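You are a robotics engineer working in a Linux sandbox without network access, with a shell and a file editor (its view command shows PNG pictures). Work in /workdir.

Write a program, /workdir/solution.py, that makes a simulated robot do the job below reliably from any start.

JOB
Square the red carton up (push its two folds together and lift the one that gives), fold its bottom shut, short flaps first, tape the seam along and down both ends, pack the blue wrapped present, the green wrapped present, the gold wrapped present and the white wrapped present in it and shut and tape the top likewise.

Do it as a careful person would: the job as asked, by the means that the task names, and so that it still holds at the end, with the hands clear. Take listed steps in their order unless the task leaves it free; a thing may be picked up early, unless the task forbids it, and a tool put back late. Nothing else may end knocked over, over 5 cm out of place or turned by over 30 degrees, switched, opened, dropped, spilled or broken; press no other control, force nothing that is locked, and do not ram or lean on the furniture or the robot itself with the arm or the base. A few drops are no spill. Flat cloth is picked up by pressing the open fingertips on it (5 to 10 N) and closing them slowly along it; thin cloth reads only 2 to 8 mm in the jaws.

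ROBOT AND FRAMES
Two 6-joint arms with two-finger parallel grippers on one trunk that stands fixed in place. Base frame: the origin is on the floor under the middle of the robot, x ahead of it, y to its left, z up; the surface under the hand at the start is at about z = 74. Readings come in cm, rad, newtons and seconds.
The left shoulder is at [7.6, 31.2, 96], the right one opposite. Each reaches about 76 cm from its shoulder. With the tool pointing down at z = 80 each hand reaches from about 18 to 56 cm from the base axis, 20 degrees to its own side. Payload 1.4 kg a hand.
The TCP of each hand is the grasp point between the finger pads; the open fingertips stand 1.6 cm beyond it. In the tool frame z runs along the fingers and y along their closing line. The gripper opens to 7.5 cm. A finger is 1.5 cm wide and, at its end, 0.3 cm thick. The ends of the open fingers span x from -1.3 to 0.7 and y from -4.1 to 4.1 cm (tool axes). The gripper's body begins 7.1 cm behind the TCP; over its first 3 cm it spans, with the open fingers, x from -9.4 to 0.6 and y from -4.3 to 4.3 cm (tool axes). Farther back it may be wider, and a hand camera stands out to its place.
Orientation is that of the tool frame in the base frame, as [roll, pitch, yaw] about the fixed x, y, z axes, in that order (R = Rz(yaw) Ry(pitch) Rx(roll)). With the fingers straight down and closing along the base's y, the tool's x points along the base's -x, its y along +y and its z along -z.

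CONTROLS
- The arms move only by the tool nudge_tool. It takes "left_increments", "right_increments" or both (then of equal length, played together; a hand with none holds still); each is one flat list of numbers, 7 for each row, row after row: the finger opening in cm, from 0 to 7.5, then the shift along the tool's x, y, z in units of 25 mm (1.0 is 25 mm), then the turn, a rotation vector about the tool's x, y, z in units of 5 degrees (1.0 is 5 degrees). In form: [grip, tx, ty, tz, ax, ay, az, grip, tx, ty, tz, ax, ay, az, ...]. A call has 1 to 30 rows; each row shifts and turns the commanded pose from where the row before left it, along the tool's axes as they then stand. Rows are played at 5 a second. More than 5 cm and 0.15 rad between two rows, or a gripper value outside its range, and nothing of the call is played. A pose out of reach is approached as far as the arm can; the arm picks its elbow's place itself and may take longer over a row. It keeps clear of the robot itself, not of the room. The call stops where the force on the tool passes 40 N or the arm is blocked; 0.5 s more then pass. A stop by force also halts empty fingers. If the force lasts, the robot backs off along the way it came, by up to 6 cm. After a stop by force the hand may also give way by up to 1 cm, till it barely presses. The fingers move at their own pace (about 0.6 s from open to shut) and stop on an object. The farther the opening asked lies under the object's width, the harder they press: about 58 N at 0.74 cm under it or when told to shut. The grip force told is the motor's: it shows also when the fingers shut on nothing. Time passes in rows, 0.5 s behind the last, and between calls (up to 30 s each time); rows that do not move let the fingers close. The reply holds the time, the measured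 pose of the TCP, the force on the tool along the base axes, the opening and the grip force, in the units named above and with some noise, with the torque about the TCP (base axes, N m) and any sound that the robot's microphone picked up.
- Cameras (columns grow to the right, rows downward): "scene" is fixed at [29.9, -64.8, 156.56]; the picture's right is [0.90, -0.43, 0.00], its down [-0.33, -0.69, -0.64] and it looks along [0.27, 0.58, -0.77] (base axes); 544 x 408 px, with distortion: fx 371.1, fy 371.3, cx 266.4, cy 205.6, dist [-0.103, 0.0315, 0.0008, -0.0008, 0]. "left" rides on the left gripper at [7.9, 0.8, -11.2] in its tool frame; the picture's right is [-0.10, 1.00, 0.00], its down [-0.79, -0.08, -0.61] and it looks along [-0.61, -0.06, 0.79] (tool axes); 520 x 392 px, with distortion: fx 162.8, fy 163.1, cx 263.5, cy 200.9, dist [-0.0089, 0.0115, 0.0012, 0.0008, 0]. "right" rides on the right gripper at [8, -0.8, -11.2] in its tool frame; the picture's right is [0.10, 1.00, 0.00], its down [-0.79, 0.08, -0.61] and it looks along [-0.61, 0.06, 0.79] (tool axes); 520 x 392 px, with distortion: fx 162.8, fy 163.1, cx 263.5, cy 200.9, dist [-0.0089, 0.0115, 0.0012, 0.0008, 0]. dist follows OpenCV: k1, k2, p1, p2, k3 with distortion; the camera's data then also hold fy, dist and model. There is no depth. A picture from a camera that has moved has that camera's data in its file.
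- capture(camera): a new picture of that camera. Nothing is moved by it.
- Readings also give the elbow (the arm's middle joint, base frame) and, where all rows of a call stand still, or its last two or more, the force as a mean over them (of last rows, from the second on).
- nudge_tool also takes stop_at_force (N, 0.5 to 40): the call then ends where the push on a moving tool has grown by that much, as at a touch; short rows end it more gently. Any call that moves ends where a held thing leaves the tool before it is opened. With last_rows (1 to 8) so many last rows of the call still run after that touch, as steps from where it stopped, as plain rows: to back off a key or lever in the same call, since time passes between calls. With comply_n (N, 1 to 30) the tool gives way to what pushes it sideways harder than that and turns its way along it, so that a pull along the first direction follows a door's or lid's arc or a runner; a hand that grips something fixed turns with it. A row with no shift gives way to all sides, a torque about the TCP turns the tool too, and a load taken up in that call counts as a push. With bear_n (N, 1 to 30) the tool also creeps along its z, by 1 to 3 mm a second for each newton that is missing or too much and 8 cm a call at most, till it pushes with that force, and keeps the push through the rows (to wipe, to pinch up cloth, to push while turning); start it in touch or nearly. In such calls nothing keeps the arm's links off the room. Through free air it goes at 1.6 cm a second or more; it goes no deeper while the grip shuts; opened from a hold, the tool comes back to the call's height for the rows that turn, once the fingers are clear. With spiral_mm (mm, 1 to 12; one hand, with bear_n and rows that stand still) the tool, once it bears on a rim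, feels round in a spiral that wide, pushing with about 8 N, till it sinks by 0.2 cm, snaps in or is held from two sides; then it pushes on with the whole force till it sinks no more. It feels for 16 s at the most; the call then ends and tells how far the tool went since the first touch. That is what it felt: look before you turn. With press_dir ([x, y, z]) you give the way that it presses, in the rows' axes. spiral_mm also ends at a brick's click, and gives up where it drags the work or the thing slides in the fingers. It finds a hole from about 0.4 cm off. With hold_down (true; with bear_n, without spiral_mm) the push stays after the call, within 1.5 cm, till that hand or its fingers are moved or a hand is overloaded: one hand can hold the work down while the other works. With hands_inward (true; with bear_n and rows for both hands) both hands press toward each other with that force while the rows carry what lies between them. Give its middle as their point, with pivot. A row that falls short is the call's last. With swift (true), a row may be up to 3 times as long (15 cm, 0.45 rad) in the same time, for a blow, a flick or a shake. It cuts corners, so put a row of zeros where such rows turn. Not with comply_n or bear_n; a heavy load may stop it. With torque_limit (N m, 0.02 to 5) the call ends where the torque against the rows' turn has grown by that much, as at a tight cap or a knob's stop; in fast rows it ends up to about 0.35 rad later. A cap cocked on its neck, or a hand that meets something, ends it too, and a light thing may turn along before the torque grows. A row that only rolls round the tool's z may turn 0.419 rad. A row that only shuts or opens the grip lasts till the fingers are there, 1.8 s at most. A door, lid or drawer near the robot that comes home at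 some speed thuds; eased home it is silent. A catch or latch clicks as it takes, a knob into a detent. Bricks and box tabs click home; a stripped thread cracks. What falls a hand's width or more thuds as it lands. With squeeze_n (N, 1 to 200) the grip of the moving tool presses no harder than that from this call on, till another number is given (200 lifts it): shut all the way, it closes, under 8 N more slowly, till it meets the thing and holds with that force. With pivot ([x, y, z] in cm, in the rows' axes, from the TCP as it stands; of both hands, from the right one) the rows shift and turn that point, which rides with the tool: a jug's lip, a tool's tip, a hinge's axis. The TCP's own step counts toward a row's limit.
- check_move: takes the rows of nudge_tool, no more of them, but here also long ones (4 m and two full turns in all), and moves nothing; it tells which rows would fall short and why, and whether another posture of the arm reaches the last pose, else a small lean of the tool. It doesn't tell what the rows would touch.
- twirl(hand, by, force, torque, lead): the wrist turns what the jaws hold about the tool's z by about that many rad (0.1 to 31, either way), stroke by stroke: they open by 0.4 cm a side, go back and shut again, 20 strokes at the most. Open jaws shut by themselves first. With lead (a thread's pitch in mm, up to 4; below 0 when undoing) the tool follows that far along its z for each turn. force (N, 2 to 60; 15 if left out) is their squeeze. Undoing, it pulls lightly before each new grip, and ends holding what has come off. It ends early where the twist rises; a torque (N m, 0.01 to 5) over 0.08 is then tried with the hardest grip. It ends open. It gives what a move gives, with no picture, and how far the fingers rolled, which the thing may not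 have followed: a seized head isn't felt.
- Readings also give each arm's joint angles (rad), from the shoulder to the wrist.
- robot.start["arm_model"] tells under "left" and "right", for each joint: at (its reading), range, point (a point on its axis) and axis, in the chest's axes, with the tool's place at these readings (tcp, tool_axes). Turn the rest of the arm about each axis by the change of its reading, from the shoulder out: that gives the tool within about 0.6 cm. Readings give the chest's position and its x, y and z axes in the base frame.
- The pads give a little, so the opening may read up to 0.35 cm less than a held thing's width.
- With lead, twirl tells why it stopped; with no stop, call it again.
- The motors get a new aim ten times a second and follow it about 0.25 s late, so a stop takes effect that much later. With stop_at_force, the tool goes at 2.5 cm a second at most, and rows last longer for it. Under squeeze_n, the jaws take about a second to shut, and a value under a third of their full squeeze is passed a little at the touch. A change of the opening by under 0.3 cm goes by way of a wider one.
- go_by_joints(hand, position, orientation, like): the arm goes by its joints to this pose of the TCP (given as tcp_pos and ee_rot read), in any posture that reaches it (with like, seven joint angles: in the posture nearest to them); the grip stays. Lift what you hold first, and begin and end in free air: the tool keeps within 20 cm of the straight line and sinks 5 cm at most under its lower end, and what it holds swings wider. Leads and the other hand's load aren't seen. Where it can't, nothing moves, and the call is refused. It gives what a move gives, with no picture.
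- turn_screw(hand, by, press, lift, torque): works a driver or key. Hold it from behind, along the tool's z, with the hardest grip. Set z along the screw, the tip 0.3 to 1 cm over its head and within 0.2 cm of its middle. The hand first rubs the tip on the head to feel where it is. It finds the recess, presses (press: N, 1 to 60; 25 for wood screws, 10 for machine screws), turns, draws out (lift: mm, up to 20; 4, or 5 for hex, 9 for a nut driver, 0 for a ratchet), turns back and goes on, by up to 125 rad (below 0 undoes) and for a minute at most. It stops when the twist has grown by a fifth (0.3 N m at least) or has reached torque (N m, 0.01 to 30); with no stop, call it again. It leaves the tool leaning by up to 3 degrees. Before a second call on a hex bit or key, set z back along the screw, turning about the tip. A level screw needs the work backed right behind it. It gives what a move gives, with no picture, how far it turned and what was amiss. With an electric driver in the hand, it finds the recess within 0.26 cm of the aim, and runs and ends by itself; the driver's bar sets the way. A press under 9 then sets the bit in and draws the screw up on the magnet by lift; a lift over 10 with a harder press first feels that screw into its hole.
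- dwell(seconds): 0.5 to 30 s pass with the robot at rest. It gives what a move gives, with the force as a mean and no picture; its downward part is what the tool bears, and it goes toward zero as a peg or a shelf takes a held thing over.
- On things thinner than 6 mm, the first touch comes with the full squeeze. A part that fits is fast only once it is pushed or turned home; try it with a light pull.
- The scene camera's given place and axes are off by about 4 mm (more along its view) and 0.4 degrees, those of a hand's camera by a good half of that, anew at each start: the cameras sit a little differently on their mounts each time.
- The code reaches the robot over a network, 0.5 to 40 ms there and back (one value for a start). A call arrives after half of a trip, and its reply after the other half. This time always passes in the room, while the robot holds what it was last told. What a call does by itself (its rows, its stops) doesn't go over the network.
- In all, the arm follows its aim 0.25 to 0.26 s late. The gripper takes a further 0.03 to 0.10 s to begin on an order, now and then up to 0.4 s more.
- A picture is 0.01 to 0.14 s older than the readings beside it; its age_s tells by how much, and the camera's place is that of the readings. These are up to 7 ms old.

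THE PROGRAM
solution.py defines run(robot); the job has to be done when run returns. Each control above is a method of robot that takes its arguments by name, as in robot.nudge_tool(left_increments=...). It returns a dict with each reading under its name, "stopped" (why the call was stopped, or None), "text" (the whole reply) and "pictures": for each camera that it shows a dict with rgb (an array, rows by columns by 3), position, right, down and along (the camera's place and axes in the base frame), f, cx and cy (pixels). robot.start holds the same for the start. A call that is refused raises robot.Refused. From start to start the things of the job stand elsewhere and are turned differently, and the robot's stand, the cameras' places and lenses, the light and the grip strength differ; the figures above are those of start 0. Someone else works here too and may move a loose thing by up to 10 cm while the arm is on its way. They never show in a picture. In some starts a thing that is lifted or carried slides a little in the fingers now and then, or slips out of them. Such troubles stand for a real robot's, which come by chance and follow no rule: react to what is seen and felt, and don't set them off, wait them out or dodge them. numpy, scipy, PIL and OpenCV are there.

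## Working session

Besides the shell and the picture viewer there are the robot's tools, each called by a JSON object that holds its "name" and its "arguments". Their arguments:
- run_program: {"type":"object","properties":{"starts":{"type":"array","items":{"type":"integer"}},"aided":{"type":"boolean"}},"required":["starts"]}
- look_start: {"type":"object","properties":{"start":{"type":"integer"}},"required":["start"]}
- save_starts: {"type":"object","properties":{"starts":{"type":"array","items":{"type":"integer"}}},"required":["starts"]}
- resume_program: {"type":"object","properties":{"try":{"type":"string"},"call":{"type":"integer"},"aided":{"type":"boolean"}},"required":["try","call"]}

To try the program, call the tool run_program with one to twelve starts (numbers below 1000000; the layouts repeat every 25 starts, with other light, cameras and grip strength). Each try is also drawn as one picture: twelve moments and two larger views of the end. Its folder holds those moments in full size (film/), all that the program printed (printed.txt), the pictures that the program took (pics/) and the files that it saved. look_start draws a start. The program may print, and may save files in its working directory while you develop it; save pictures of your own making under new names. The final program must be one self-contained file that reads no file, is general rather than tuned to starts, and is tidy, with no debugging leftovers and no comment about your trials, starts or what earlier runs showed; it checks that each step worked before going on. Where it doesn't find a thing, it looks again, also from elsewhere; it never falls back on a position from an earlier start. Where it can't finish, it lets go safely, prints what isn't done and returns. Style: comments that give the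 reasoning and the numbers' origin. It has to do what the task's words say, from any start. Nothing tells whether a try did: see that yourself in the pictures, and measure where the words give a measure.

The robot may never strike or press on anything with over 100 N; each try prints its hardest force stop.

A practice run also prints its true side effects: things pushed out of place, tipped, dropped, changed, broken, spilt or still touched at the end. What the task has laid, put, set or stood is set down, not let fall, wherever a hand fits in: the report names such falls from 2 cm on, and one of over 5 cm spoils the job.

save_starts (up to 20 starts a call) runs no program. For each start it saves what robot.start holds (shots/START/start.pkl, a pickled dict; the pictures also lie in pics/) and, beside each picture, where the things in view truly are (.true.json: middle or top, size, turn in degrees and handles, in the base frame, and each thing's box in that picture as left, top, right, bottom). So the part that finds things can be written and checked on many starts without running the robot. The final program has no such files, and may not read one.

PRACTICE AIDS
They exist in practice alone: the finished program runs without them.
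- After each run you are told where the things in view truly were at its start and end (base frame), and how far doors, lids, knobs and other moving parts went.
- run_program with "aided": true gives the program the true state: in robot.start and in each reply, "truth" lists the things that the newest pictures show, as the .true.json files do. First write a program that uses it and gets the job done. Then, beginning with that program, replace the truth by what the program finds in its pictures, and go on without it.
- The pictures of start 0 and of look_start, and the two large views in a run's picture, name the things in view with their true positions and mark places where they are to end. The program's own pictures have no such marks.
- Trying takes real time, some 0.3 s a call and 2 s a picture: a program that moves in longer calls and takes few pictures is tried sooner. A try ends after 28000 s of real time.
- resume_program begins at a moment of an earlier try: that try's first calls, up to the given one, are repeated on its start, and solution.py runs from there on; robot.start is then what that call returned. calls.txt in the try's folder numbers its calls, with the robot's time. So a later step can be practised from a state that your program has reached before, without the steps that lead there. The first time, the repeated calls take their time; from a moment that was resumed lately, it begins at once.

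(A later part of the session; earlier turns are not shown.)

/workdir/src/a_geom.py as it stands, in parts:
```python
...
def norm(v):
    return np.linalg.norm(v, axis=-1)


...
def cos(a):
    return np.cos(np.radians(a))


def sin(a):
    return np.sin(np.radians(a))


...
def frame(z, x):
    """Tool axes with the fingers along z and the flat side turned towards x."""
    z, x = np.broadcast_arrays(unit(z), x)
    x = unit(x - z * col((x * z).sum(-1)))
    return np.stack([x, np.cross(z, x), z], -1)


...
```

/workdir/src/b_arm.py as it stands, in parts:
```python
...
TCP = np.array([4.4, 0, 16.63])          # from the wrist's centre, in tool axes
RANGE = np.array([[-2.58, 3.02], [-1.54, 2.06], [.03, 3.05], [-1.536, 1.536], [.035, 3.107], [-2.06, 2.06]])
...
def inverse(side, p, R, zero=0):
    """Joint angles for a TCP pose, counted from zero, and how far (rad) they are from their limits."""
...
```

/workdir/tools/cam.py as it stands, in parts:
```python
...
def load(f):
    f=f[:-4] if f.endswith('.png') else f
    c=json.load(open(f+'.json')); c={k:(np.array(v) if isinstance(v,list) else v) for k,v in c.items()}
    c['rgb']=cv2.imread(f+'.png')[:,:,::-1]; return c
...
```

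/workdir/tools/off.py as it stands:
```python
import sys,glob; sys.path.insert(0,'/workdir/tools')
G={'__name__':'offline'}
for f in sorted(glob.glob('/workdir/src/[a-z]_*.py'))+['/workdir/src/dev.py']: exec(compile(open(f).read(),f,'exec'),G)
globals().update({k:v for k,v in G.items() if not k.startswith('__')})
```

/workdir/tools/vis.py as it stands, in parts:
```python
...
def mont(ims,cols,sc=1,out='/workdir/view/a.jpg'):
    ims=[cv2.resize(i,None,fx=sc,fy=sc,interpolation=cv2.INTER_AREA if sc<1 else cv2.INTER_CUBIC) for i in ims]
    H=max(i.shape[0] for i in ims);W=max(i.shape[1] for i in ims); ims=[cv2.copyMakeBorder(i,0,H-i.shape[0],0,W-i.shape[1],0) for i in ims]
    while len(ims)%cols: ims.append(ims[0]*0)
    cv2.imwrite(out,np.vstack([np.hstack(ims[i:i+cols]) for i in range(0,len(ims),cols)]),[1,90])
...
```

```bash
cd /workdir; cat old/exp_tape.py; cat tools/spots.py; cat tools/dry.py tools/dry_patch.py
```

```text
RESUME=('036',176)
def pick(b,arm,G,poses,gap,ignore=(),cost=0,room=2.):
    g,s=b.choose(arm,G,poses,gap,ignore,cost,room); log('pick',arm.name,'%.2f'%s,g); return poses(g)
def carton(b,C,yaw,top): b.things['carton']=Box([*C[:2],(74+top)/2],yaw,[22.7,16.7,top-74])
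def swivel(b,a,C0,y0,C1,y1):
    def poses(g):
        out=[]
        for t in [-1]+list(np.linspace(0,1,10))+[2]:
            y=mix(y0,y1,t); n=az(y); z=-Z*col(cos(g[1]))+az(y+90)*col(sin(g[1]))
            out.append((mix(C0,C1,t)-8.17*n+col(g[0])*az(y+90)+Z*(5.9+4*abs(t-np.clip(t,0,1))),frame(z,np.cross(n*col(g[2]),z))))
        return out
    G=grid((-6,-3,0,3,6),range(-50,51,10),(1,-1)); a.at=TIP
    P=pick(b,a,G,poses,5,('carton',),abs(G[:,0])*.005)
    b.travel(a,*P[0],5); a.move(*P[1],step=1); a.move(grip=0); note(b)
    b.move({a:P[2:-1]},1.5); a.move(grip=4); a.move(*P[-1],step=1.5); note(b)
class Flap:
    def __init__(s,hinge,out,M): s.hinge,s.out,s.M=hinge,out,M
    def axes(s,th): return Z*cos(th)-s.out*sin(th),s.out*cos(th)+Z*sin(th)
    def at(s,th,r,off=.5): d,n=s.axes(th); return s.hinge+r*d+off*n
    def polar(s,x,off=.5):
        u,h=(s.hinge-x)@s.out,(x-s.hinge)[2]; r=np.hypot(u,h); return np.degrees(np.arctan2(u,h)+off/r),r
def fold(b,arm,flap,ths,r,R,down=1.,others=None):
    th0=flap.polar(arm.point())[0]
    for th in ths:
        for again in range(3):
            aims=[]
            for t in np.linspace(th0,th,3)[1:]:
                d,n=flap.axes(t); aims.append(Aim(flap.at(t,r(t)),R(t),None,(-n*flap.M/r(t)-d*down*cos(min(t,90)))*np.clip(t/15+.3,0,1)))
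            b.move({arm:aims,**{a:[f(th)]*2 for a,f in (others or {}).items()}},.6)
            got,rr=flap.polar(arm.point()); M=-arm.pushing()@flap.axes(got)[1]*rr; log('      th %.0f got %.0f r %.1f M %.0f'%(th,got,rr,M))
            if th>=15: flap.M=np.clip(M+(th-got)*.3,15,60)
            th0=th
            if rr<r(th)-2.5: raise Trouble('slid')
            if got>th-8: break
        else: raise Trouble('flap')
def shut(b,C,yaw):
    A,B=b.right,b.left; s,l=az(yaw),az(yaw+90); A.at=B.at=TIP
    A.shift(9*Z); A.move(C-.8*l+5*Z+.1*s,aim(yaw+82,54),7.5); QUIET[0]=False
    x=C-.8*l+.1*s; A.move(x+3*Z); x=x-(A.point()-x)@s*s; A.move(x-.8*Z,force=-3*Z,step=.7)
    left=Flap(C+8.17*l-3.2*s,l,36); RB=lambda th:aim(yaw-45,mix(20,40,th/80)); r=lambda t:mix(6.8,5.6,(t-45)/45)
    b.travel(B,left.at(-20,6.8),RB(0),0)
    fold(b,B,left,(0,15,30,45),r,RB,2.5,{A:lambda th:Aim(None,force=-3*Z+l*np.interp(th,[0,15,45],[0,3,2]))}); shot(b,'scene')
    A.shift(-9*A.R[:,2]+3*Z,step=1.5)
    fold(b,B,left,(65,88),r,RB); B.move(force=-12*Z)
    right=Flap(C-8.17*l+1*s,-l,36); RA=lambda th:aim(yaw+70,mix(20,32,th/80))
    A.move(right.at(-20,6.8)+5*Z,RA(0),0); A.shift(-5*Z)
    fold(b,A,right,(0,15,35,60,88),r,RA,2.5,{B:lambda th:Aim(None,force=-12*Z-l*np.interp(th,[0,15,45,80],[0,3,2,0]))})
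    b.move({a:[Aim(None,force=-10*Z)] for a in (A,B)}); shot(b,'scene')
    x=B.aimed(); R0=B.R; R1=R0@rot(Z,15); R1=R1 if R1[2,1]<0 else R0@rot(Z,-15)
    B.move(x,R1,force=-8*Z,step=1)
    b.play({B:[(x-R1@(TIP+g/2*Y),R1,g,-8*Z) for g in np.linspace(.75,7.5,10)]}); B.at=TIP+3.75*Y
    B.move(x,R0,force=-8*Z,step=1); B.at=TIP; B.move(force=-18*Z,step=1)
    A.shift(-8*l+6*Z); shot(b,'left'); shot(b,'right'); shot(b,'scene')
GUNB=np.array([(-4,0,0,2),(0,0,0,2),(4,0,0,2),(12.4,2.45,0,5.7),(19,-1.5,0,2),(23.4,-3.3,0,1.25)])
def take(b,g,beta=30,uu=4):
    A=b.right; u=az(g['yaw']); H=np.array(g['handles'][0]); G=rot(Z,g['yaw']); b.things['gun']=Box(g['centre'],g['yaw'],g['size'])
    R=frame(-Z*cos(beta)+u*sin(beta),-u); P=H+uu*u-.3*Z; A.at=O
    b.travel(A,P+8*Z-2*u,R,5.5); A.move(P,step=1); A.move(grip=0); del b.things['gun']
    p,Rm=A.pose(); Gt=Rm.T@G; o=Rm.T@(H-p); A.Gt=Gt
    A.at=o+Gt@[23.4,-3.3,0]; A.load=(4.4,o+Gt@[10,0,0]); A.held=np.c_[o+GUNB[:,:3]@Gt.T,GUNB[:,3]]; A.shift(10*Z)
def att(A,gam,head):
    f=az(head); u=f*cos(gam)-Z*sin(gam); v=f*sin(gam)+Z*cos(gam)
    return np.column_stack([u,v,np.cross(u,v)])@A.Gt.T
def peek(b,a,T,azs,els,ds):
    def poses(g):
        d=aim(g[0],g[1],g[3]); R=aim(g[0]+g[4],g[1],g[3])@rot(Y,12); return [(T-d[...,2]*col(g[2])-R@CAMERA+R@a.at,R)]
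    P=pick(b,a,grid(azs,els,ds,(-40,0,40),(-45,-20,0,20,45)),poses,a.grip); b.travel(a,*P[0]); return shot(b,a.name)
def experiment(b):
    true_things(b); C,yaw=where(b); carton(b,C,yaw,93)
    A,B=b.right,b.left; s,l=az(yaw),az(yaw+90); B.at=TIP; F=rot(Z,yaw)
    st={'lat':0}
    def go(x,z,gam,fs,fz,step=.6):
        ok=A.move(C+F@[x,st['lat'],z],att(A,gam,yaw),None,fs*s+fz*Z,step); m=(A.point()-C)@F; st['lat']=np.clip(st['lat']-.6*m[1],-1.5,1.5)
        note(b,'aim %.1f %.1f g%.0f'%(x,z,gam),'at',f1(m),'F',f1(A.pushing()@F))
        if not ok: raise Trouble('stop')
        return m
    m=(A.point()-C)@F
    x=C+6*l-2*s; b.travel(B,x+3*Z,aim(yaw-45,53),0); B.move(x+.3*Z,aim(yaw-45,56),force=-1*Z,step=1); B.move(force=-14*Z,step=1)
    h=m[2]
    for x in np.arange(-10,-15,-.5):
        m=go(x,h,42,0,-2.5)
        if m[2]<h-1.2: break
    w=-12; m=go(w,-1.5,42,2,-.5); w=m[0]; B.move(force=-14*Z-2.5*s,step=1)
    for f in (3.5,4,4.5,5,5.5): m=go(w,-1.7,42,f,-.5)
    for z in np.arange(-2.2,-6.5,-.5): m=go(w,z,42,5.5,-1); log(f1(np.degrees(inverse(-1,*A.command)[0]-inverse(-1,*A.pose())[0]),0))
    for g in (46,50,54,58,62,66):
        m=go(w,z,g,3,0)
        if 'snap' in b.state['text']: break
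    go(m[0]-3,-4.5,g,0,0); go(m[0]-4,5,50,0,0); B.move(force=O,step=1); B.shift(5*Z+10*l); note(b)
    G=rot(Z,-3); x=np.array([45.5,-56,76.9])+G@[23.4,-3.3,0]; b.travel(A,x+6*Z,G@A.Gt.T); A.move(x,step=1); A.load=(0,O); A.shift(O); A.move(grip=5.5); A.held=np.zeros((0,4)); A.at=TIP; A.shift(8*Z)
    peek(b,B,C-11*s,range(-60,-5,5),(20,30,40),(18,20,24)); peek(b,A,C+11*s-3*Z,range(100,150,5),(0,10,20,30,40),(14,18,20)); shot(b,'scene')
import sys; sys.path.insert(0,'/workdir/tools')
from vis import *
x=recs('050')[100]
class P: start=x
j=Job(P()); L,Rr=j.left,j.right
GUNB=np.array([(-4,0,0,2),(0,0,0,2),(4,0,0,2),(12.4,2.45,0,5.7),(19,-1.5,0,2),(23.4,-3.3,0,1.25)])
def gun(beta=30,uu=4):
    R=frame(-Z*cos(beta)+X*sin(beta),-X); Gt=R.T; o=R.T@(-uu*X+.3*Z); return Gt,o+Gt@[23.4,-3.3,0],np.c_[o+GUNB[:,:3]@Gt.T,GUNB[:,3]]
def att(g,Gt): u=X*cos(g)-Z*sin(g); v=X*sin(g)+Z*cos(g); return np.column_stack([u,v,np.cross(u,v)])@Gt.T
def ev(arm,S,h,x,R,at=TIP,gap=0,held=None):
    arm.held=np.zeros((0,4)) if held is None else held
    F=rot(Z,S[:,2]); Rw=F@R; p=np.c_[S[:,:2],np.full(len(S),h)]+F@np.array(x,float)-Rw@at
    q,m=inverse(arm.side,p,Rw); c,r=arm.balls(q,gap); free=c[...,2]-74
    for b in STAND: free=np.minimum(free,b.distance(c))
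    w=p-Rw@TCP-[6,30*arm.side,0]
    return np.minimum(np.minimum(m/.25,(free-r).min(-1)/2),(norm(w[:,:2])-8)/6),c,r,q
def pair(a,b): return ((norm(a[1][:,:,None]-b[1][:,None])-a[2][:,None]-b[2]).min((1,2))-2)/2
def families(S,h,beta=30):
    Gt,at,held=gun(beta); out={}
    T=[ev(Rr,S,h,(s,0,z),att(g,Gt),at,2,held) for s,z,g in ((14.5,-4,72),(12.5,0,62),(6,1.25,60),(-2,1.25,52),(-9,1.25,45),(-12.6,-1.5,42),(-12.6,-6,42),(-12.6,-6,66),(-15,-4.5,66))]
    out['gunfar']=np.min([t[0] for t in T[:3]],0); out['gunnear']=np.min([t[0] for t in T[3:]],0)
    ridge=ev(L,S,h,(-6,0,.3),aim(-30,53),gap=5); side=ev(L,S,h,(-2,6,.3),aim(-45,56))
    out['ridge']=np.min([ridge[0],ev(L,S,h,(-6,0,7),aim(-30,46),gap=7.5)[0],pair(ridge,T[1])],0); out['side']=np.min([side[0],pair(side,T[5]),pair(side,T[7])],0)
    A=[ev(Rr,S,h,x,aim(80,d)) for x,d in (((13,1.5,10),28),((12.5,1.5,6.3),28),((5.7,1.5,0),56),((6.6,1.5,-3.5),68))]
    B=[ev(L,S,h,x,aim(0,d),gap=7.5) for x,d in (((-13.7,0,6.3),20),((-11.7,0,6.3),20),((-5.7,0,0),41),((-6.6,0,-3.5),50))]
    out['far']=np.min([a[0] for a in A],0); out['near']=np.min([a[0] for a in B],0); out['pair']=np.min([pair(a,b) for a,b in zip(A,B)],0)
    lock=ev(Rr,S,h,(0,-.8,-.7),aim(85,54),gap=7.5)
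    B=[ev(L,S,h,(-8.6-b,8.17-5.9*sin(a),5.9*cos(a)),rot(X,a)@aim(0,12),gap=2) for a,b in ((0,6),(0,0),(77,0),(45,6))]
    out['pinch']=np.min([a[0] for a in B]+[lock[0]]+[pair(lock,b) for b in B[:3]],0)
    out['long']=np.min([ev(a,S,h,(0,a.side*l,z),aim(-a.side*70,d))[0] for a in (L,Rr) for l,z,d in ((10.5,6.6,20),(2.8,.5,35))],0)
    return out
if __name__=='__main__':
  xs,ys=np.arange(39,55,3),np.arange(-28,3,4)
  for h in (92.15,84.4):
    print('h',h,'cols y',ys)
    rows={x:'' for x in xs}; yaws=(-45,-35,-25,-15,-5)
    for yaw in yaws:
        S=grid(xs,ys,[yaw]); o=families(S,h); K=list(o); M=np.array([o[k] for k in K]); code=dict(gunfar='G',gunnear='g',ridge='r',side='s',far='F',near='N',pair='p',pinch='i',long='l')
        for i,x in enumerate(xs):
            rows[x]+=' | '+' '.join('%s%s'%(code[K[M[:,k].argmin()]],'-' if M[:,k].min()<0 else min(9,int(10*M[:,k].min()))) for k in range(i*len(ys),(i+1)*len(ys)))
    print('     '+''.join('%-26d'%y for y in yaws))
    for x in xs: print(x,rows[x])
#!/usr/bin/env python3
"""dry.py [survey number] : plays solution.py on ideal arms; pictures show what is expected"""
import sys,os,pickle,numpy as np,glob,time
sys.path.insert(0,'/workdir/tools'); from scipy.spatial.transform import Rotation as Rot
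os.makedirs('/tmp/dry',exist_ok=True); os.chdir('/tmp/dry')
M={'__name__':'dry'}; exec(compile(open('/workdir/solution.py').read(),'/workdir/solution.py','exec'),M)
Job=M['Job']
def look(s,*arms,guesses=(),**k): return [None]*(len(arms)+1)
Job.look=look; Job.find=lambda s,*a,**k:True; Job.view=lambda s,a=None:None
exec(open('/workdir/tools/dry_patch.py').read(),M)
class Fake:
    Refused=RuntimeError
    def __init__(s,d,state,first):
        s.d,s.first=d,first; s.start=dict(state,text='',stopped=None); s.start.pop('truth',None); s.r=dict(s.start); s.r['time_s']=0
    def setup(s,b): s.bot=b; M['thaw'](b,s.d)
    def capture(s,camera): return dict(s.r,pictures={camera:{}})
    def dwell(s,seconds): return s.r
    def nudge_tool(s,**k):
        s.r=dict(s.r)
        for a in (s.bot.left,s.bot.right):
            h=a.name
            if h+'_increments' not in k: continue
            p,R=M['forward'](a.side,a.angles(a.p,a.R)[0])[:2]; s.r.update({h+'_tcp_pos':p,h+'_ee_rot':Rot.from_matrix(R).as_euler('xyz'),h+'_finger_gap':max(a.grip,getattr(a,'dry_gap',0))})
        s.r['time_s']+=.5+.2*len(list(k.values())[0])/7
        return s.r
def one(f):
    try: t0=time.time(); M['run'](f); print('dry ok sim %.0f cpu %.1f'%(f.r['time_s'],time.time()-t0))
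    except Exception as e:
        import traceback; print(''.join('  line %d %s\n'%(f.lineno,f.line[:140]) for f in traceback.extract_tb(e.__traceback__) if f.filename.endswith('solution.py') and f.name not in('play','row','move','shift','run')),repr(e))
if len(sys.argv)>1:
    for k in sys.argv[1:]:
        M['log']('#### ',k); print(k,end=' ')
        if k.isdigit(): one(Fake(*pickle.load(open('/workdir/view/surveys.pkl','rb'))[int(k)],'square'))
        else:
            run,step=k.split(':'); n,d,st=pickle.load(open(glob.glob('/workdir/runs/%s*/marks.pkl'%run)[0],'rb'))[step]; one(Fake(d,st,step))
elif M['RESUME']:
    run,step=M['RESUME']; n,d,st=pickle.load(open(glob.glob('/workdir/runs/%s*/marks.pkl'%run)[0],'rb'))[step]; print('resume at call',n); one(Fake(d,st,step))
_route=Bot.route
def why(s,arm,q,gap):
    c,r=arm.balls(q,gap); out=[('table',c[:,2]-s.table-r)]+[(k,b.distance(c)-r) for k,bs in {**s.things,'stand':STAND}.items() for b in bs]
    o=s.other(arm); out+=[('arm%d'%i,norm(c-a)-b-r) for i,(a,b) in enumerate(zip(*o.balls(o.joints(),o.grip)))]
    k,d=min(out,key=lambda x:x[1].min()); return '%s/ball%d %.1f'%(k,d.argmin(),d.min())
def route(s,arm,goal,gap):
    try: return _route(s,arm,goal,gap)
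    except Trouble: log('DRY route',[why(s,arm,mix(arm.joints(),goal,t),gap) for t in (0,.2,.4,.6,.7,.8,.9,1)]); raise
Bot.route=route
_choose=Bot.choose
def choose(s,arm,options,poses,gap,ignore=(),cost=0,room=2.):
    sc=s.rate(arm,poses(*options.T),gap,ignore,room); k=np.argmax(sc-cost)
    if sc[k]<.4:
        T=s.things; s.things={a:b for a,b in T.items() if a not in ignore}
        log('DRY why',*['[m%.2f %s]'%(m,why(s,arm,q,gap)) for q,m in [arm.angles(x-R@arm.at,R) for x,R,*_ in poses(*options[k])]]); s.things=T
    return _choose(s,arm,options,poses,gap,ignore,cost,room)
Bot.choose=choose
```

```bash
cd /workdir; ls runs | tail -30; ls runs/051_start113 runs/051_start113/film; cat tools/vis.py | head -40; cat shots/0/pics/*scene*.true.json 2>/dev/null | python3 -c "
import sys,json
d=json.load(sys.stdin)
for t in (d if isinstance(d,list) else d.get('things',d)): print(json.dumps(t)[:260])"
```

```text
040_start21
041_start12
041_start23
041_start5
042_start12
042_start5
043_start100
043_start101
043_start102
043_start103
043_start104
043_start105
043_start106
043_start107
043_start108
043_start109
043_start110
043_start111
044_start112
044_start113
044_start114
045_start112
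045_start113
046_start113
047_start113
048_start113
049_start113
050_start113
051_start112
051_start113
runs/051_start113:
calls.txt
film
film.png
log.txt
marks.pkl
pics
printed.txt
rec.pkl
solution.py

runs/051_start113/film:
00_0s.png
01_10s.png
02_32s.png
03_40s.png
04_61s.png
05_84s.png
06_107s.png
07_136s.png
08_156s.png
09_179s.png
10_202s.png
11_219s.png
import sys; sys.path.insert(0,'/workdir/tools')
from off import *; import off,json,glob,pickle,os
def pic(f):
    f=f[:-4] if f.endswith('.png') else f
    c=json.load(open(f+'.json')); c['rgb']=cv2.imread(f+'.png')[:,:,::-1]; return c
def recs(run): return {x['n']:x for x in pickle.load(open(glob.glob('/workdir/runs/%s*/rec.pkl'%run)[0],'rb'))}
def tpose(x,h): return np.array(x[h+'_tcp_pos']),Rotation.from_euler('xyz',x[h+'_ee_rot']).as_matrix()
def draw(v,solid,spacing=.6,border=None):
    im=v.rgb[:,:,::-1].astype(np.uint8).copy(); im[~v.open]=im[~v.open]//2+np.array([60,0,0],np.uint8)
    if border is not None:
        for p in border[0].round().astype(int): cv2.circle(im,tuple(map(int,p)),0,(255,255,0))
    for s in (solid if isinstance(solid,list) else [solid]):
        m=edge_marks(s,spacing); on,_=outline(v,s,m)
        for p in v.project(marked(s,m[0][on],m[1][on])): cv2.circle(im,(int(p[0]+.5),int(p[1]+.5)),1,(0,255,0),-1)
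    return im
def mont(ims,cols,sc=1,out='/workdir/view/a.jpg'):
    ims=[cv2.resize(i,None,fx=sc,fy=sc,interpolation=cv2.INTER_AREA if sc<1 else cv2.INTER_CUBIC) for i in ims]
    H=max(i.shape[0] for i in ims);W=max(i.shape[1] for i in ims); ims=[cv2.copyMakeBorder(i,0,H-i.shape[0],0,W-i.shape[1],0) for i in ims]
    while len(ims)%cols: ims.append(ims[0]*0)
    cv2.imwrite(out,np.vstack([np.hstack(ims[i:i+cols]) for i in range(0,len(ims),cols)]),[1,90])
def hand_mask(v,p,R,gap):
    """own gripper"""
    v.open&=~grow((abs(v.red)<.3)&(abs(v.blue)<.27)&(v.light<125)&(np.arange(v.red.shape[0])[:,None]>165),1)
def replay_view(run,n):
    """the View of capture n of a run, with the job as it stood"""
    R=recs(run); d=glob.glob('/workdir/runs/%s*'%run)[0]; caps=[k for k in sorted(R) if R[k]['what']=='capture']; fs=sorted(glob.glob(d+'/pics/*.png')); fs=fs[len(fs)-len(caps):]
    x=R[n]; cam=x['kw']['camera']
    class P:
        start=x; n=0; last=x
        def capture(s,camera): return {**x,'pictures':{camera:pic(fs[caps.index(n)])}}
    j=Job(P()); thaw(j,x['job']); return j,j.view(None if cam=='scene' else getattr(j,cam))
off.G['log']=lambda *a:None
{"name": "red carton", "centre": [48.7, -10.9, 74.2], "size": [22.0, 10.1, 0.4], "yaw": -76.0, "tilt": 0, "foot_top_z": [74.0, 74.3]}
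{"name": "wrapped present", "centre": [49.8, 21.9, 75.9], "size": [11.5, 5.2, 3.8], "yaw": 5.0, "tilt": 0, "foot_top_z": [74.0, 77.8], "box": [195, 147, 226, 175]}
{"name": "red carton inside", "top": [44.4, -12.0, 82.3], "size": [20.8, 14.8], "yaw": -76.0}
{"name": "wrapped present", "centre": [35.5, 23.5, 76.0], "size": [8.5, 5.5, 4.0], "yaw": 139.0, "tilt": 0, "foot_top_z": [74.0, 78.0]}
{"name": "wrapped present", "centre": [60.2, 10.0, 75.7], "size": [7.0, 5.0, 3.4], "yaw": -127.0, "tilt": 0, "foot_top_z": [74.0, 77.4], "box": [240, 164, 261, 190]}
{"name": "wrapped present", "centre": [62.8, 22.3, 76.0], "size": [7.5, 5.4, 4.0], "yaw": -41.0, "tilt": 0, "foot_top_z": [74.0, 78.0], "box": [229, 138, 256, 161]}
{"name": "red carton left bottom flap", "centre": [39.5, -10.1, 74.8], "handles": [[37.0, -13.3, 74.9]], "moves": "turns", "axis": [0.24, -0.97, 0.03], "pivot": [43.4, -9.1, 74.8], "now": 0.0, "shut_open": [90.0, 0.0], "box": [182, 227, 240, 280]}
{"name": "red carton front bottom flap", "centre": [39.8, -13.1, 74.2], "handles": [[35.8, -10.4, 74.2]], "moves": "turns", "axis": [-0.24, 0.97, 0.0], "pivot": [43.8, -12.1, 74.2], "now": 0.0, "shut_open": [90.0, 0.0], "box": [181, 243, 239, 301]}
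{"name": "red carton left wall", "centre": [48.0, -8.0, 74.8], "moves": "turns", "axis": [-0.97, -0.24, 0.0], "pivot": [49.9, -15.8, 74.9], "now": 2.0, "shut_open": [90.0, 0.0], "box": [206, 209, 269, 264]}
{"name": "red carton back bottom flap", "centre": [43.6, -28.6, 75.1], "handles": [[41.4, -32.8, 75.1]], "moves": "turns", "axis": [0.24, -0.97, 0.0], "pivot": [47.6, -27.6, 75.1], "now": 0.0, "shut_open": [90.0, 0.0], "box": [214, 265, 297, 350]}
{"name": "red carton back wall", "centre": [52.5, -26.4, 75.1], "moves": "turns", "axis": [-0.97, -0.24, 0.0], "pivot": [55.1, -37.1, 74.9], "now": 178.0, "shut_open": [90.0, 0.0], "box": [239, 243, 330, 329]}
{"name": "red carton left top flap", "centre": [56.5, -5.9, 74.8], "handles": [[59.6, -5.1, 74.8]], "moves": "turns", "axis": [-0.24, 0.97, -0.03], "pivot": [52.5, -6.9, 74.8], "now": 0.0, "shut_open": [90.0, 0.0], "box": [234, 197, 291, 243]}
{"name": "red carton front top flap", "centre": [57.6, -8.7, 74.2], "handles": [[60.7, -8.0, 74.2]], "moves": "turns", "axis": [0.24, -0.97, 0.0], "pivot": [53.6, -9.7, 74.2], "now": 0.0, "shut_open": [90.0, 0.0], "box": [257, 197, 292, 243]}
{"name": "red carton back top flap", "centre": [61.4, -24.3, 75.1], "handles": [[64.5, -23.5, 75.1]], "moves": "turns", "axis": [-0.24, 0.97, 0.0], "pivot": [57.4, -25.2, 75.1], "now": 0.0, "shut_open": [90.0, 0.0], "box": [271, 229, 352, 302]}
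```

View /workdir/start0/pics/000_scene.png

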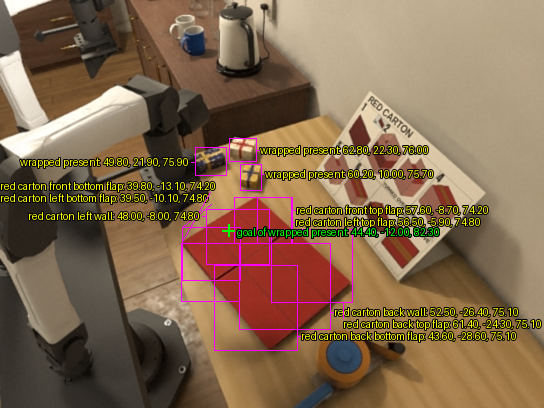

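```bash
cd /workdir; cat > tools/gunmap.py <<'E'
import sys; sys.path.insert(0,'/workdir/tools')
from vis import *
def gun(beta=30,uu=4):
    R=frame(-Z*cos(beta)+X*sin(beta),-X); Gt=R.T; o=R.T@(-uu*X+.3*Z); return Gt,o+Gt@[23.4,-3.3,0]
def att(g,Gt): u=X*cos(g)-Z*sin(g); v=X*sin(g)+Z*cos(g); return np.column_stack([u,v,np.cross(u,v)])@Gt.T
def Q(r,d,h,s,z,g,beta,uu):
    Gt,at=gun(beta,uu); R=att(g,Gt); p=np.stack([6+r+s,-30+d,h+z+0*r],-1)-R@at
    q,m=inverse(-1,p,np.broadcast_to(R,p.shape+(3,))); w=p-R@TCP-[6,-30,96]
    return q,m,w
if __name__=='__main__':
  rs=np.arange(36,56,2.); 
  for beta in (15,30,45):
    print('beta',beta,' r',rs)
    for d in range(0,40,4):
        o=[]
        for r in rs:
            r=np.array(r); dd=np.array(d*1.)
            far=[Q(r,dd,84.4,*a,beta,5) for a in ((14,-3.5,70),(14,2,62),(12.5,0,62),(6,1.25,58))]
            near=[Q(r,dd,84.4,*a,beta,5) for a in ((-9,1.25,45),(-12.6,-1.5,42),(-12.6,-4.5,42),(-12.6,-4.5,54))]
            def why(L):
                q,m,w=min(L,key=lambda t:t[1]); mm=np.minimum(q-RANGE[:,0],RANGE[:,1]-q); return (str(mm.argmin()+1) if mm.min()<=m+1e-9 else 'R')+':%3d'%np.degrees(m)
            o.append('%s/%s w%2d'%(why(far),why(near),norm(near[2][2][:2])))
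        print('%2d'%d,' | '.join(o[1:8]))
E
python3 tools/gunmap.py
```

```text
beta 15  r [36. 38. 40. 42. 44. 46. 48. 50. 52. 54.]
 0 4:-46/4:-17 w21 | 4:-44/4:-18 w23 | 4:-42/4:-18 w24 | R:-52/4:-18 w26 | R:-62/4:-19 w27 | R:-72/4:-19 w29 | R:-82/4:-20 w30
 4 4:-36/4:-11 w18 | 4:-34/4:-11 w20 | 4:-31/4:-10 w22 | R:-40/4:-10 w23 | R:-50/4: -9 w25 | R:-61/4: -8 w27 | R:-71/4: -8 w28
 8 4:-11/4: -1 w16 | 4:-17/4:  0 w18 | R:-17/4:  3 w19 | R:-27/4:  5 w21 | R:-38/4:  8 w23 | R:-48/5: 10 w25 | R:-58/5:  9 w27
12 5: 10/5:  9 w14 | R:  7/5:  8 w16 | R: -3/5:  8 w18 | R:-13/5:  8 w20 | R:-24/5:  8 w22 | R:-35/5:  7 w24 | R:-45/5:  7 w26
16 5: 12/3:  0 w13 | 5: 12/3:  3 w15 | R: 10/3:  7 w17 | R:  0/5: 11 w19 | R:-11/5: 11 w21 | R:-23/5: 11 w23 | R:-34/5: 11 w25
20 5: 14/3: -6 w14 | 5: 14/3: -2 w16 | 5: 14/3:  2 w18 | R:  8/3:  7 w20 | R: -2/6: 11 w22 | R:-14/6: 12 w24 | R:-25/6: 12 w26
24 6:  3/6: -6 w15 | 6:  4/6: -4 w17 | 6:  5/6: -3 w19 | 6:  5/6: -1 w21 | R:  2/6:  0 w23 | R: -9/6:  0 w24 | R:-20/6:  1 w26
28 6: -4/6:-11 w17 | 6: -3/6:-10 w19 | 6: -3/6: -9 w21 | 6: -2/6: -8 w22 | 6: -1/6: -6 w24 | R: -8/6: -5 w26 | R:-19/6: -4 w28
32 6:-10/6:-15 w20 | 6:-10/6:-14 w21 | 6: -9/6:-12 w23 | 6: -8/6:-11 w24 | 6: -7/6:-10 w26 | R: -9/6: -9 w28 | R:-21/6: -9 w29
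36 6:-15/6:-17 w23 | 6:-14/6:-16 w24 | 6:-13/6:-15 w26 | 6:-13/6:-14 w27 | 6:-12/6:-13 w29 | R:-14/6:-12 w30 | R:-25/6:-11 w32
beta 30  r [36. 38. 40. 42. 44. 46. 48. 50. 52. 54.]
 0 4:-19/4: -5 w19 | 4:-18/4: -2 w20 | R:-21/4:  0 w21 | R:-31/4:  3 w23 | R:-41/4:  6 w24 | R:-51/4:  9 w26 | R:-61/4: 12 w27
 4 4:  3/4:  3 w16 | 4:-10/4:  7 w17 | R:-10/4: 11 w19 | R:-20/4: 16 w20 | R:-30/5: 19 w22 | R:-40/5: 18 w23 | R:-51/5: 18 w25
 8 4: 17/4: 13 w13 | R: 10/5: 19 w15 | 4: -1/5: 18 w16 | R:-10/5: 17 w18 | R:-21/5: 17 w20 | R:-31/5: 17 w22 | R:-42/5: 17 w24
12 5: 24/3:  9 w11 | R: 18/3: 10 w13 | R:  8/3: 12 w15 | R: -2/3: 14 w17 | R:-13/3: 17 w19 | R:-23/3: 20 w21 | R:-34/5: 21 w22
16 5: 27/3: -2 w10 | R: 25/3:  0 w12 | R: 14/3:  2 w14 | R:  4/3:  6 w16 | R: -6/3: 10 w18 | R:-17/3: 14 w20 | R:-29/3: 18 w22
20 6: 18/3: -6 w11 | 6: 19/3: -3 w13 | R: 19/3:  0 w15 | R:  8/3:  3 w16 | R: -2/3:  7 w18 | R:-14/3: 12 w20 | R:-25/3: 16 w22
24 6: 10/3: -5 w13 | 6: 11/3: -2 w14 | 6: 12/3:  1 w16 | R: 10/6:  4 w18 | R: -1/6:  5 w20 | R:-12/6:  7 w21 | R:-23/6:  8 w23
28 6:  4/6: -7 w15 | 6:  5/6: -5 w17 | 6:  6/6: -3 w18 | 6:  6/6: -2 w20 | R: -1/6:  0 w21 | R:-12/6:  0 w23 | R:-23/6:  1 w25
32 6:  0/6:-11 w18 | 6:  0/6: -9 w20 | 6:  1/6: -8 w21 | 6:  2/6: -6 w22 | R: -4/6: -5 w24 | R:-15/6: -4 w25 | R:-26/6: -2 w27
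36 6: -4/6:-14 w22 | 6: -3/6:-12 w23 | 6: -2/6:-11 w24 | 6: -1/6:-10 w25 | R: -8/6: -8 w27 | R:-19/6: -7 w28 | R:-30/6: -6 w29
beta 45  r [36. 38. 40. 42. 44. 46. 48. 50. 52. 54.]
 0 4:  7/4:  3 w16 | 4: -1/4:  8 w17 | R: -7/4: 14 w18 | R:-17/4: 21 w19 | R:-27/5: 26 w21 | R:-37/5: 26 w22 | R:-47/5: 26 w24
 4 4: 17/4:  8 w12 | R: 10/4: 16 w14 | R:  0/3: 24 w15 | R: -9/3: 25 w17 | R:-19/5: 26 w18 | R:-29/5: 26 w20 | R:-40/5: 27 w22
 8 4: 25/3: 14 w 9 | R: 18/3: 14 w11 | R:  7/3: 14 w13 | R: -2/3: 16 w15 | R:-13/3: 17 w16 | R:-23/3: 20 w18 | R:-34/3: 22 w20
12 6: 32/3:  5 w 7 | R: 23/3:  5 w 9 | R: 13/3:  6 w11 | R:  2/3:  8 w13 | R: -8/3: 11 w15 | R:-18/3: 14 w17 | R:-29/3: 17 w19
16 6: 25/3:  0 w 7 | 6: 25/3:  1 w 9 | R: 16/3:  2 w11 | R:  5/3:  4 w13 | R: -4/3:  7 w15 | R:-15/3: 10 w17 | R:-26/3: 14 w19
20 6: 17/3: -1 w 9 | 6: 18/3:  0 w10 | R: 18/3:  1 w12 | R:  7/3:  4 w14 | R: -3/3:  7 w16 | R:-14/3: 10 w18 | R:-25/3: 14 w20
24 6: 11/6: -3 w12 | 6: 12/6:  0 w13 | 6: 12/6:  1 w14 | R:  6/6:  3 w16 | R: -3/6:  5 w18 | R:-14/6:  6 w19 | R:-25/6:  8 w21
28 6:  5/6: -9 w15 | 6:  6/6: -6 w16 | 6:  7/6: -4 w17 | R:  4/6: -2 w19 | R: -6/6:  0 w20 | R:-17/6:  0 w22 | R:-27/6:  2 w23
32 6:  1/6:-13 w18 | 6:  2/6:-11 w19 | 6:  3/6: -9 w20 | R:  0/6: -7 w22 | R:-10/6: -5 w23 | R:-21/6: -3 w24 | R:-31/6: -2 w26
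36 6: -2/6:-16 w22 | 6: -1/6:-14 w23 | 6:  0/6:-12 w24 | R: -5/6:-10 w25 | R:-16/6: -8 w26 | R:-26/6: -7 w27 | R:-37/6: -5 w28
```

```bash
cd /workdir; cut -c1-170 runs/040_start21/log.txt | head -70; diff <(tail -25 runs/040_start21/solution.py) <(tail -25 old/exp_tape.py); tail -30 runs/036_start21/solution.py | cut -c1-260; cut -c1-150 runs/036_start21/log.txt | head -60
```

```text
180 aim -10.0 1.0 g42 at -10.1,0.1,1.1 F 0.7,0.5,-3.2 B 48.5,-11.1,87.1/172/90 bb90 fb90 rb90
181 aim -10.5 1.0 g42 at -10.7,0.0,1.0 F 1.0,0.8,-3.4 B 48.5,-11.1,87.1/172/90 bb90 fb90 rb90
182 aim -11.0 1.0 g42 at -12.7,-0.0,-1.0 F -0.5,-1.3,0.2 B 48.5,-11.1,87.1/172/90 bb90 fb90 rb90
183 aim -12.0 -1.5 g42 at -12.1,-0.4,-1.9 F 2.7,1.5,-1.0 B 48.5,-11.1,87.1/172/90 bb90 fb90 rb90
185 aim -12.1 -1.7 g42 at -12.0,-0.1,-1.9 F 4.0,1.2,-1.0 B 48.5,-11.1,87.1/172/90 bb90 fb90 rb90
186 aim -12.1 -1.7 g42 at -11.9,-0.2,-1.9 F 4.4,1.1,-1.0 B 48.5,-11.1,87.1/172/90 bb90 fb90 rb90
187 aim -12.1 -1.7 g42 at -11.9,-0.1,-1.8 F 5.2,1.7,-1.3 B 48.5,-11.1,87.1/172/90 bb90 fb90 rb90
   !! 188 ['heard: rip']
188 aim -12.1 -1.7 g42 at -11.8,-0.0,-1.9 F 5.0,1.1,-0.8 B 48.5,-11.1,87.1/172/90 bb90 fb90 rb90
189 aim -12.1 -1.7 g42 at -11.8,-0.0,-1.9 F 5.3,1.1,-0.6 B 48.5,-11.1,87.1/172/90 bb90 fb90 rb90
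   !! 190 ['heard: rip']
190 aim -12.1 -2.2 g42 at -11.8,-0.0,-2.2 F 6.4,2.0,-2.1 B 48.5,-11.1,87.1/172/90 bb90 fb90 rb90
-1,0,-2,-9,0,-4
191 aim -12.1 -2.7 g42 at -11.8,0.0,-2.7 F 5.9,1.6,-1.7 B 48.5,-11.1,87.1/172/90 bb90 fb90 rb90
-1,0,-2,-9,1,-4
192 aim -12.1 -3.2 g42 at -11.8,-0.0,-3.2 F 6.6,2.1,-2.2 B 48.5,-11.1,87.1/172/90 bb90 fb90 rb90
-1,0,-2,-10,1,-3
193 aim -12.1 -3.7 g42 at -11.8,0.1,-3.7 F 6.0,1.7,-1.8 B 48.5,-11.1,87.1/172/90 bb90 fb90 rb90
-1,-0,-2,-9,0,-4
   !! 194 ['heard: rip']
194 aim -12.1 -4.2 g42 at -11.8,0.1,-4.3 F 5.1,0.9,-0.9 B 48.5,-11.1,87.1/172/90 bb90 fb90 rb90
-1,-0,-2,-9,0,-4
195 aim -12.1 -4.7 g42 at -11.8,0.1,-4.8 F 5.1,1.0,-0.9 B 48.5,-11.1,87.1/172/90 bb90 fb90 rb90
-2,-0,-2,-9,0,-4
196 aim -12.1 -5.2 g42 at -11.8,0.0,-5.1 F 7.3,3.0,-3.0 B 48.5,-11.1,87.1/172/90 bb90 fb90 rb90
-2,1,-2,-9,0,-4
197 aim -12.1 -5.7 g42 at -11.8,-0.1,-5.6 F 8.3,3.6,-3.8 B 48.5,-11.1,87.1/172/90 bb90 fb90 rb90
-1,0,-2,-10,1,-4
198 aim -12.1 -6.2 g42 at -11.8,-0.1,-6.0 F 8.8,4.0,-4.3 B 48.5,-11.1,87.1/172/90 bb90 fb90 rb90
-1,0,-2,-10,1,-4
199 aim -12.1 -6.2 g46 at -11.9,0.3,-6.4 F 1.4,-0.9,1.4 B 48.5,-11.1,87.1/172/90 bb90 fb90 rb90
   !! 200 ['heard: snap']
200 aim -12.1 -6.2 g50 at -12.0,0.2,-6.2 F 2.5,0.2,0.2 B 48.6,-11.1,87.1/172/90 bb90 fb90 rb90
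201 aim -15.0 -4.5 g50 at -15.5,0.1,-5.1 F -0.4,-0.5,1.1 B 48.5,-11.1,87.1/172/90 bb90 fb90 rb90
202 aim -16.0 5.0 g50 at -16.4,0.2,4.6 F -0.4,-0.4,0.6 B 48.5,-11.1,87.1/172/90 bb90 fb90 rb90
204 B 48.6,-11.2,87.1/172/90 bb90 fb90 rb90
pick left 0.30 [-60.  20.  18. -40. -45.]
pick right 0.14 [100.  40.  20. -40. -20.]
    return np.column_stack([u,v,np.cross(u,v)])@A.Gt.T
def peek(b,a,T,azs,els,ds):
    def poses(g):
        d=aim(g[0],g[1],g[3]); R=d@rot(Y,12); return [(T-d[...,2]*col(g[2])-R@CAMERA+R@a.at,R)]
    P=pick(b,a,grid(azs,els,ds,(-60,-30,0,30,60)),poses,a.grip); b.travel(a,*P[0]); return shot(b,a.name)
def experiment(b):
    true_things(b); C,yaw=where(b); carton(b,C,yaw,93)
    A,B=b.right,b.left; s,l=az(yaw),az(yaw+90); B.at=TIP; F=rot(Z,yaw)
    st={'lat':0}
    def go(x,z,gam,fs,fz,step=.6):
        ok=A.move(C+F@[x,st['lat'],z],att(A,gam,yaw),None,fs*s+fz*Z,step); m=(A.point()-C)@F; st['lat']=np.clip(st['lat']-.6*m[1],-1.5,1.5)
        note(b,'aim %.1f %.1f g%.0f'%(x,z,gam),'at',f1(m),'F',f1(A.pushing()@F))
        if not ok: raise Trouble('stop')
        return m
    m=(A.point()-C)@F
    for x in (3,0,-3,-6,-9): m=go(x,m[2],np.interp(x,[-9,6],[45,60]),-.7,-6,1)
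    x=C+5.5*l+1*s; b.travel(B,x+3*Z,aim(yaw-50,44),0); B.move(x+.3*Z,force=-1*Z,step=1); B.move(force=-11*Z,step=1); shot(b,'left')
    h=m[2]
    for x in np.arange(-10,-15,-.5):
        m=go(x,h,42,0,-2.5)
        if m[2]<h-1.2: break
    m=go(m[0],m[2],42,2,0); m=go(m[0],m[2],42,3,0)
    for z in (-2,-3.3,-4.5): m=go(m[0],z,42,3,-.7)
    shot(b,'left')
    for g in (46,50,54,58,62,66):
        m=go(m[0],-4.5,g,3,0)
        if 'snap' in b.state['text']: break
    go(m[0]-3,-4.5,g,0,0); go(m[0]-4,5,50,0,0); B.move(force=O,step=1); B.shift(5*Z+10*l); note(b)
    b.travel(A,np.array([55,-45,90]),att(A,50,-30))
    peek(b,B,C-11*s,range(-60,-5,5),(20,30,40),(18,20,24)); peek(b,B,C+8*s,range(-130,-90,5),(20,30,40),(18,20,24)); shot(b,'scene')
   !! 172 ['heard: rip']
172 aim 3.0 1.0 g57 at 2.6,0.3,1.0 F -0.4,-0.0,-6.2 B 48.5,-11.1,87.1/172/90 bb90 fb90 lb90 lw90 rb90
   !! 173 ['heard: rip']
173 aim 0.0 1.0 g54 at -0.5,0.1,0.9 F -0.1,0.2,-6.4 B 48.5,-11.1,87.1/172/90 bb90 fb90 lb90 lw90 rb90
   !! 174 ['heard: rip']
174 aim -3.0 0.9 g51 at -3.6,0.2,1.0 F -0.1,0.3,-6.7 B 48.5,-11.1,87.1/172/90 bb90 fb90 lb90 lw90 rb90
   !! 175 ['heard: rip']
175 aim -6.0 1.0 g48 at -6.5,0.1,0.9 F -0.4,0.0,-6.3 B 48.5,-11.1,87.1/172/90 bb90 fb90 lb90 lw90 rb90
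   !! 176 ['heard: rip']
176 aim -9.0 0.9 g45 at -9.3,-0.2,1.0 F -0.5,-0.2,-6.2 B 48.5,-11.1,87.1/172/90 bb90 fb90 lb90 lw90 rb90
181 aim -10.0 1.0 g42 at -10.2,-0.1,1.1 F 0.8,0.7,-3.4 B 48.5,-11.1,87.1/172/90 bb90 fb90 lb90 lw90 rb90
182 aim -10.5 1.0 g42 at -11.5,-0.0,0.4 F 2.4,1.7,-4.0 B 48.5,-11.1,87.1/172/90 bb90 fb90 lb90 lw90 rb90
183 aim -11.0 1.0 g42 at -12.7,-0.5,-1.1 F 0.6,0.2,-0.7 B 48.5,-11.1,87.1/172/90 bb90 fb90 lb90 lw90 rb90
184 aim -12.7 -1.1 g42 at -12.1,-0.2,-0.7 F 2.4,1.5,-1.0 B 48.5,-11.1,87.1/172/90 bb90 fb90 lb90 lw90 rb90
185 aim -12.1 -0.7 g42 at -12.0,0.2,-0.7 F 2.9,0.9,-0.4 B 48.5,-11.1,87.1/172/90 bb90 fb90 lb90 lw90 rb90
186 aim -12.0 -2.0 g42 at -12.0,-0.1,-2.1 F 3.7,1.6,-1.5 B 48.5,-11.1,87.1/172/90 bb90 fb90 lb90 lw90 rb90
187 aim -12.0 -3.3 g42 at -12.0,-0.2,-3.5 F 4.3,1.9,-1.9 B 48.5,-11.1,87.1/172/90 bb90 fb90 lb90 lw90 rb90
188 aim -12.0 -4.5 g42 at -12.0,-0.1,-4.6 F 4.1,1.6,-1.7 B 48.6,-11.1,87.1/172/90 bb90 fb90 lb90 lw90 rb90
190 aim -12.0 -4.5 g46 at -12.0,0.1,-4.8 F 2.1,-0.3,0.7 B 48.6,-11.1,87.1/172/90 bb90 fb90 lb90 lw90 rb90
   !! 191 ['heard: snap']
191 aim -12.0 -4.5 g50 at -12.0,0.1,-4.7 F 2.6,-0.0,0.4 B 48.6,-11.1,87.1/172/90 bb90 fb90 lb90 lw90 rb90
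192 aim -15.0 -4.5 g50 at -15.1,0.1,-4.6 F 0.5,0.6,-0.6 B 48.6,-11.1,87.1/172/90 bb90 fb90 lb90 lw90 rb90
193 aim -16.0 5.0 g50 at -16.3,0.1,4.6 F -0.8,-1.1,1.2 B 48.6,-11.1,87.1/172/90 bb90 fb90 lb90 lw90 rb90
195 B 48.6,-11.1,87.1/172/90 bb90 fb90 lb90 lw90 rb90
pick left 0.30 [-60.  20.  18. -60.]
pick left 0.30 [-105.   20.   18.   60.]
```

```bash
cd /workdir; ls runs/036_start21/pics | tail -6; ls runs/040_start21/pics | tail -4; ls runs | sed -n '34,44p'; python3 - <<'E'
import sys; sys.path.insert(0,'tools')
from vis import *
a=sorted(glob.glob('runs/036_start21/pics/*.png'))[-5:]; b=sorted(glob.glob('runs/040_start21/pics/*.png'))[-3:]
mont([cv2.imread(f) for f in a[:4]+b[:2]],3,1)
E
grep -E "rip|snap" -A1 runs/035_start21/log.txt | grep aim | cut -c1-80
```

```text
244_left.json
244_left.png
246_left.json
246_left.png
247_scene.json
247_scene.png
262_right.json
262_right.png
263_scene.json
263_scene.png
036_start21
037_start21
038_start21
039_start21
040_start21
041_start12
041_start23
041_start5
042_start12
042_start5
043_start100
156 aim 12.5 -1.0 g65 at 12.6,-0.1,-1.2 F -3.7,-0.8,1.0 B 48.5,-11.1,87.2/172/90
164 aim 10.2 1.1 g60 at 10.0,-0.2,0.9 F -0.2,-0.3,-5.6 B 48.5,-11.1,87.1/172/90 
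165 aim 9.0 0.9 g60 at 8.9,0.1,1.0 F -0.8,-0.4,-5.7 B 48.5,-11.1,87.1/172/90 bb9
166 aim 7.5 1.0 g60 at 7.4,0.0,1.0 F -0.6,-0.3,-5.7 B 48.5,-11.1,87.1/172/90 bb9
```

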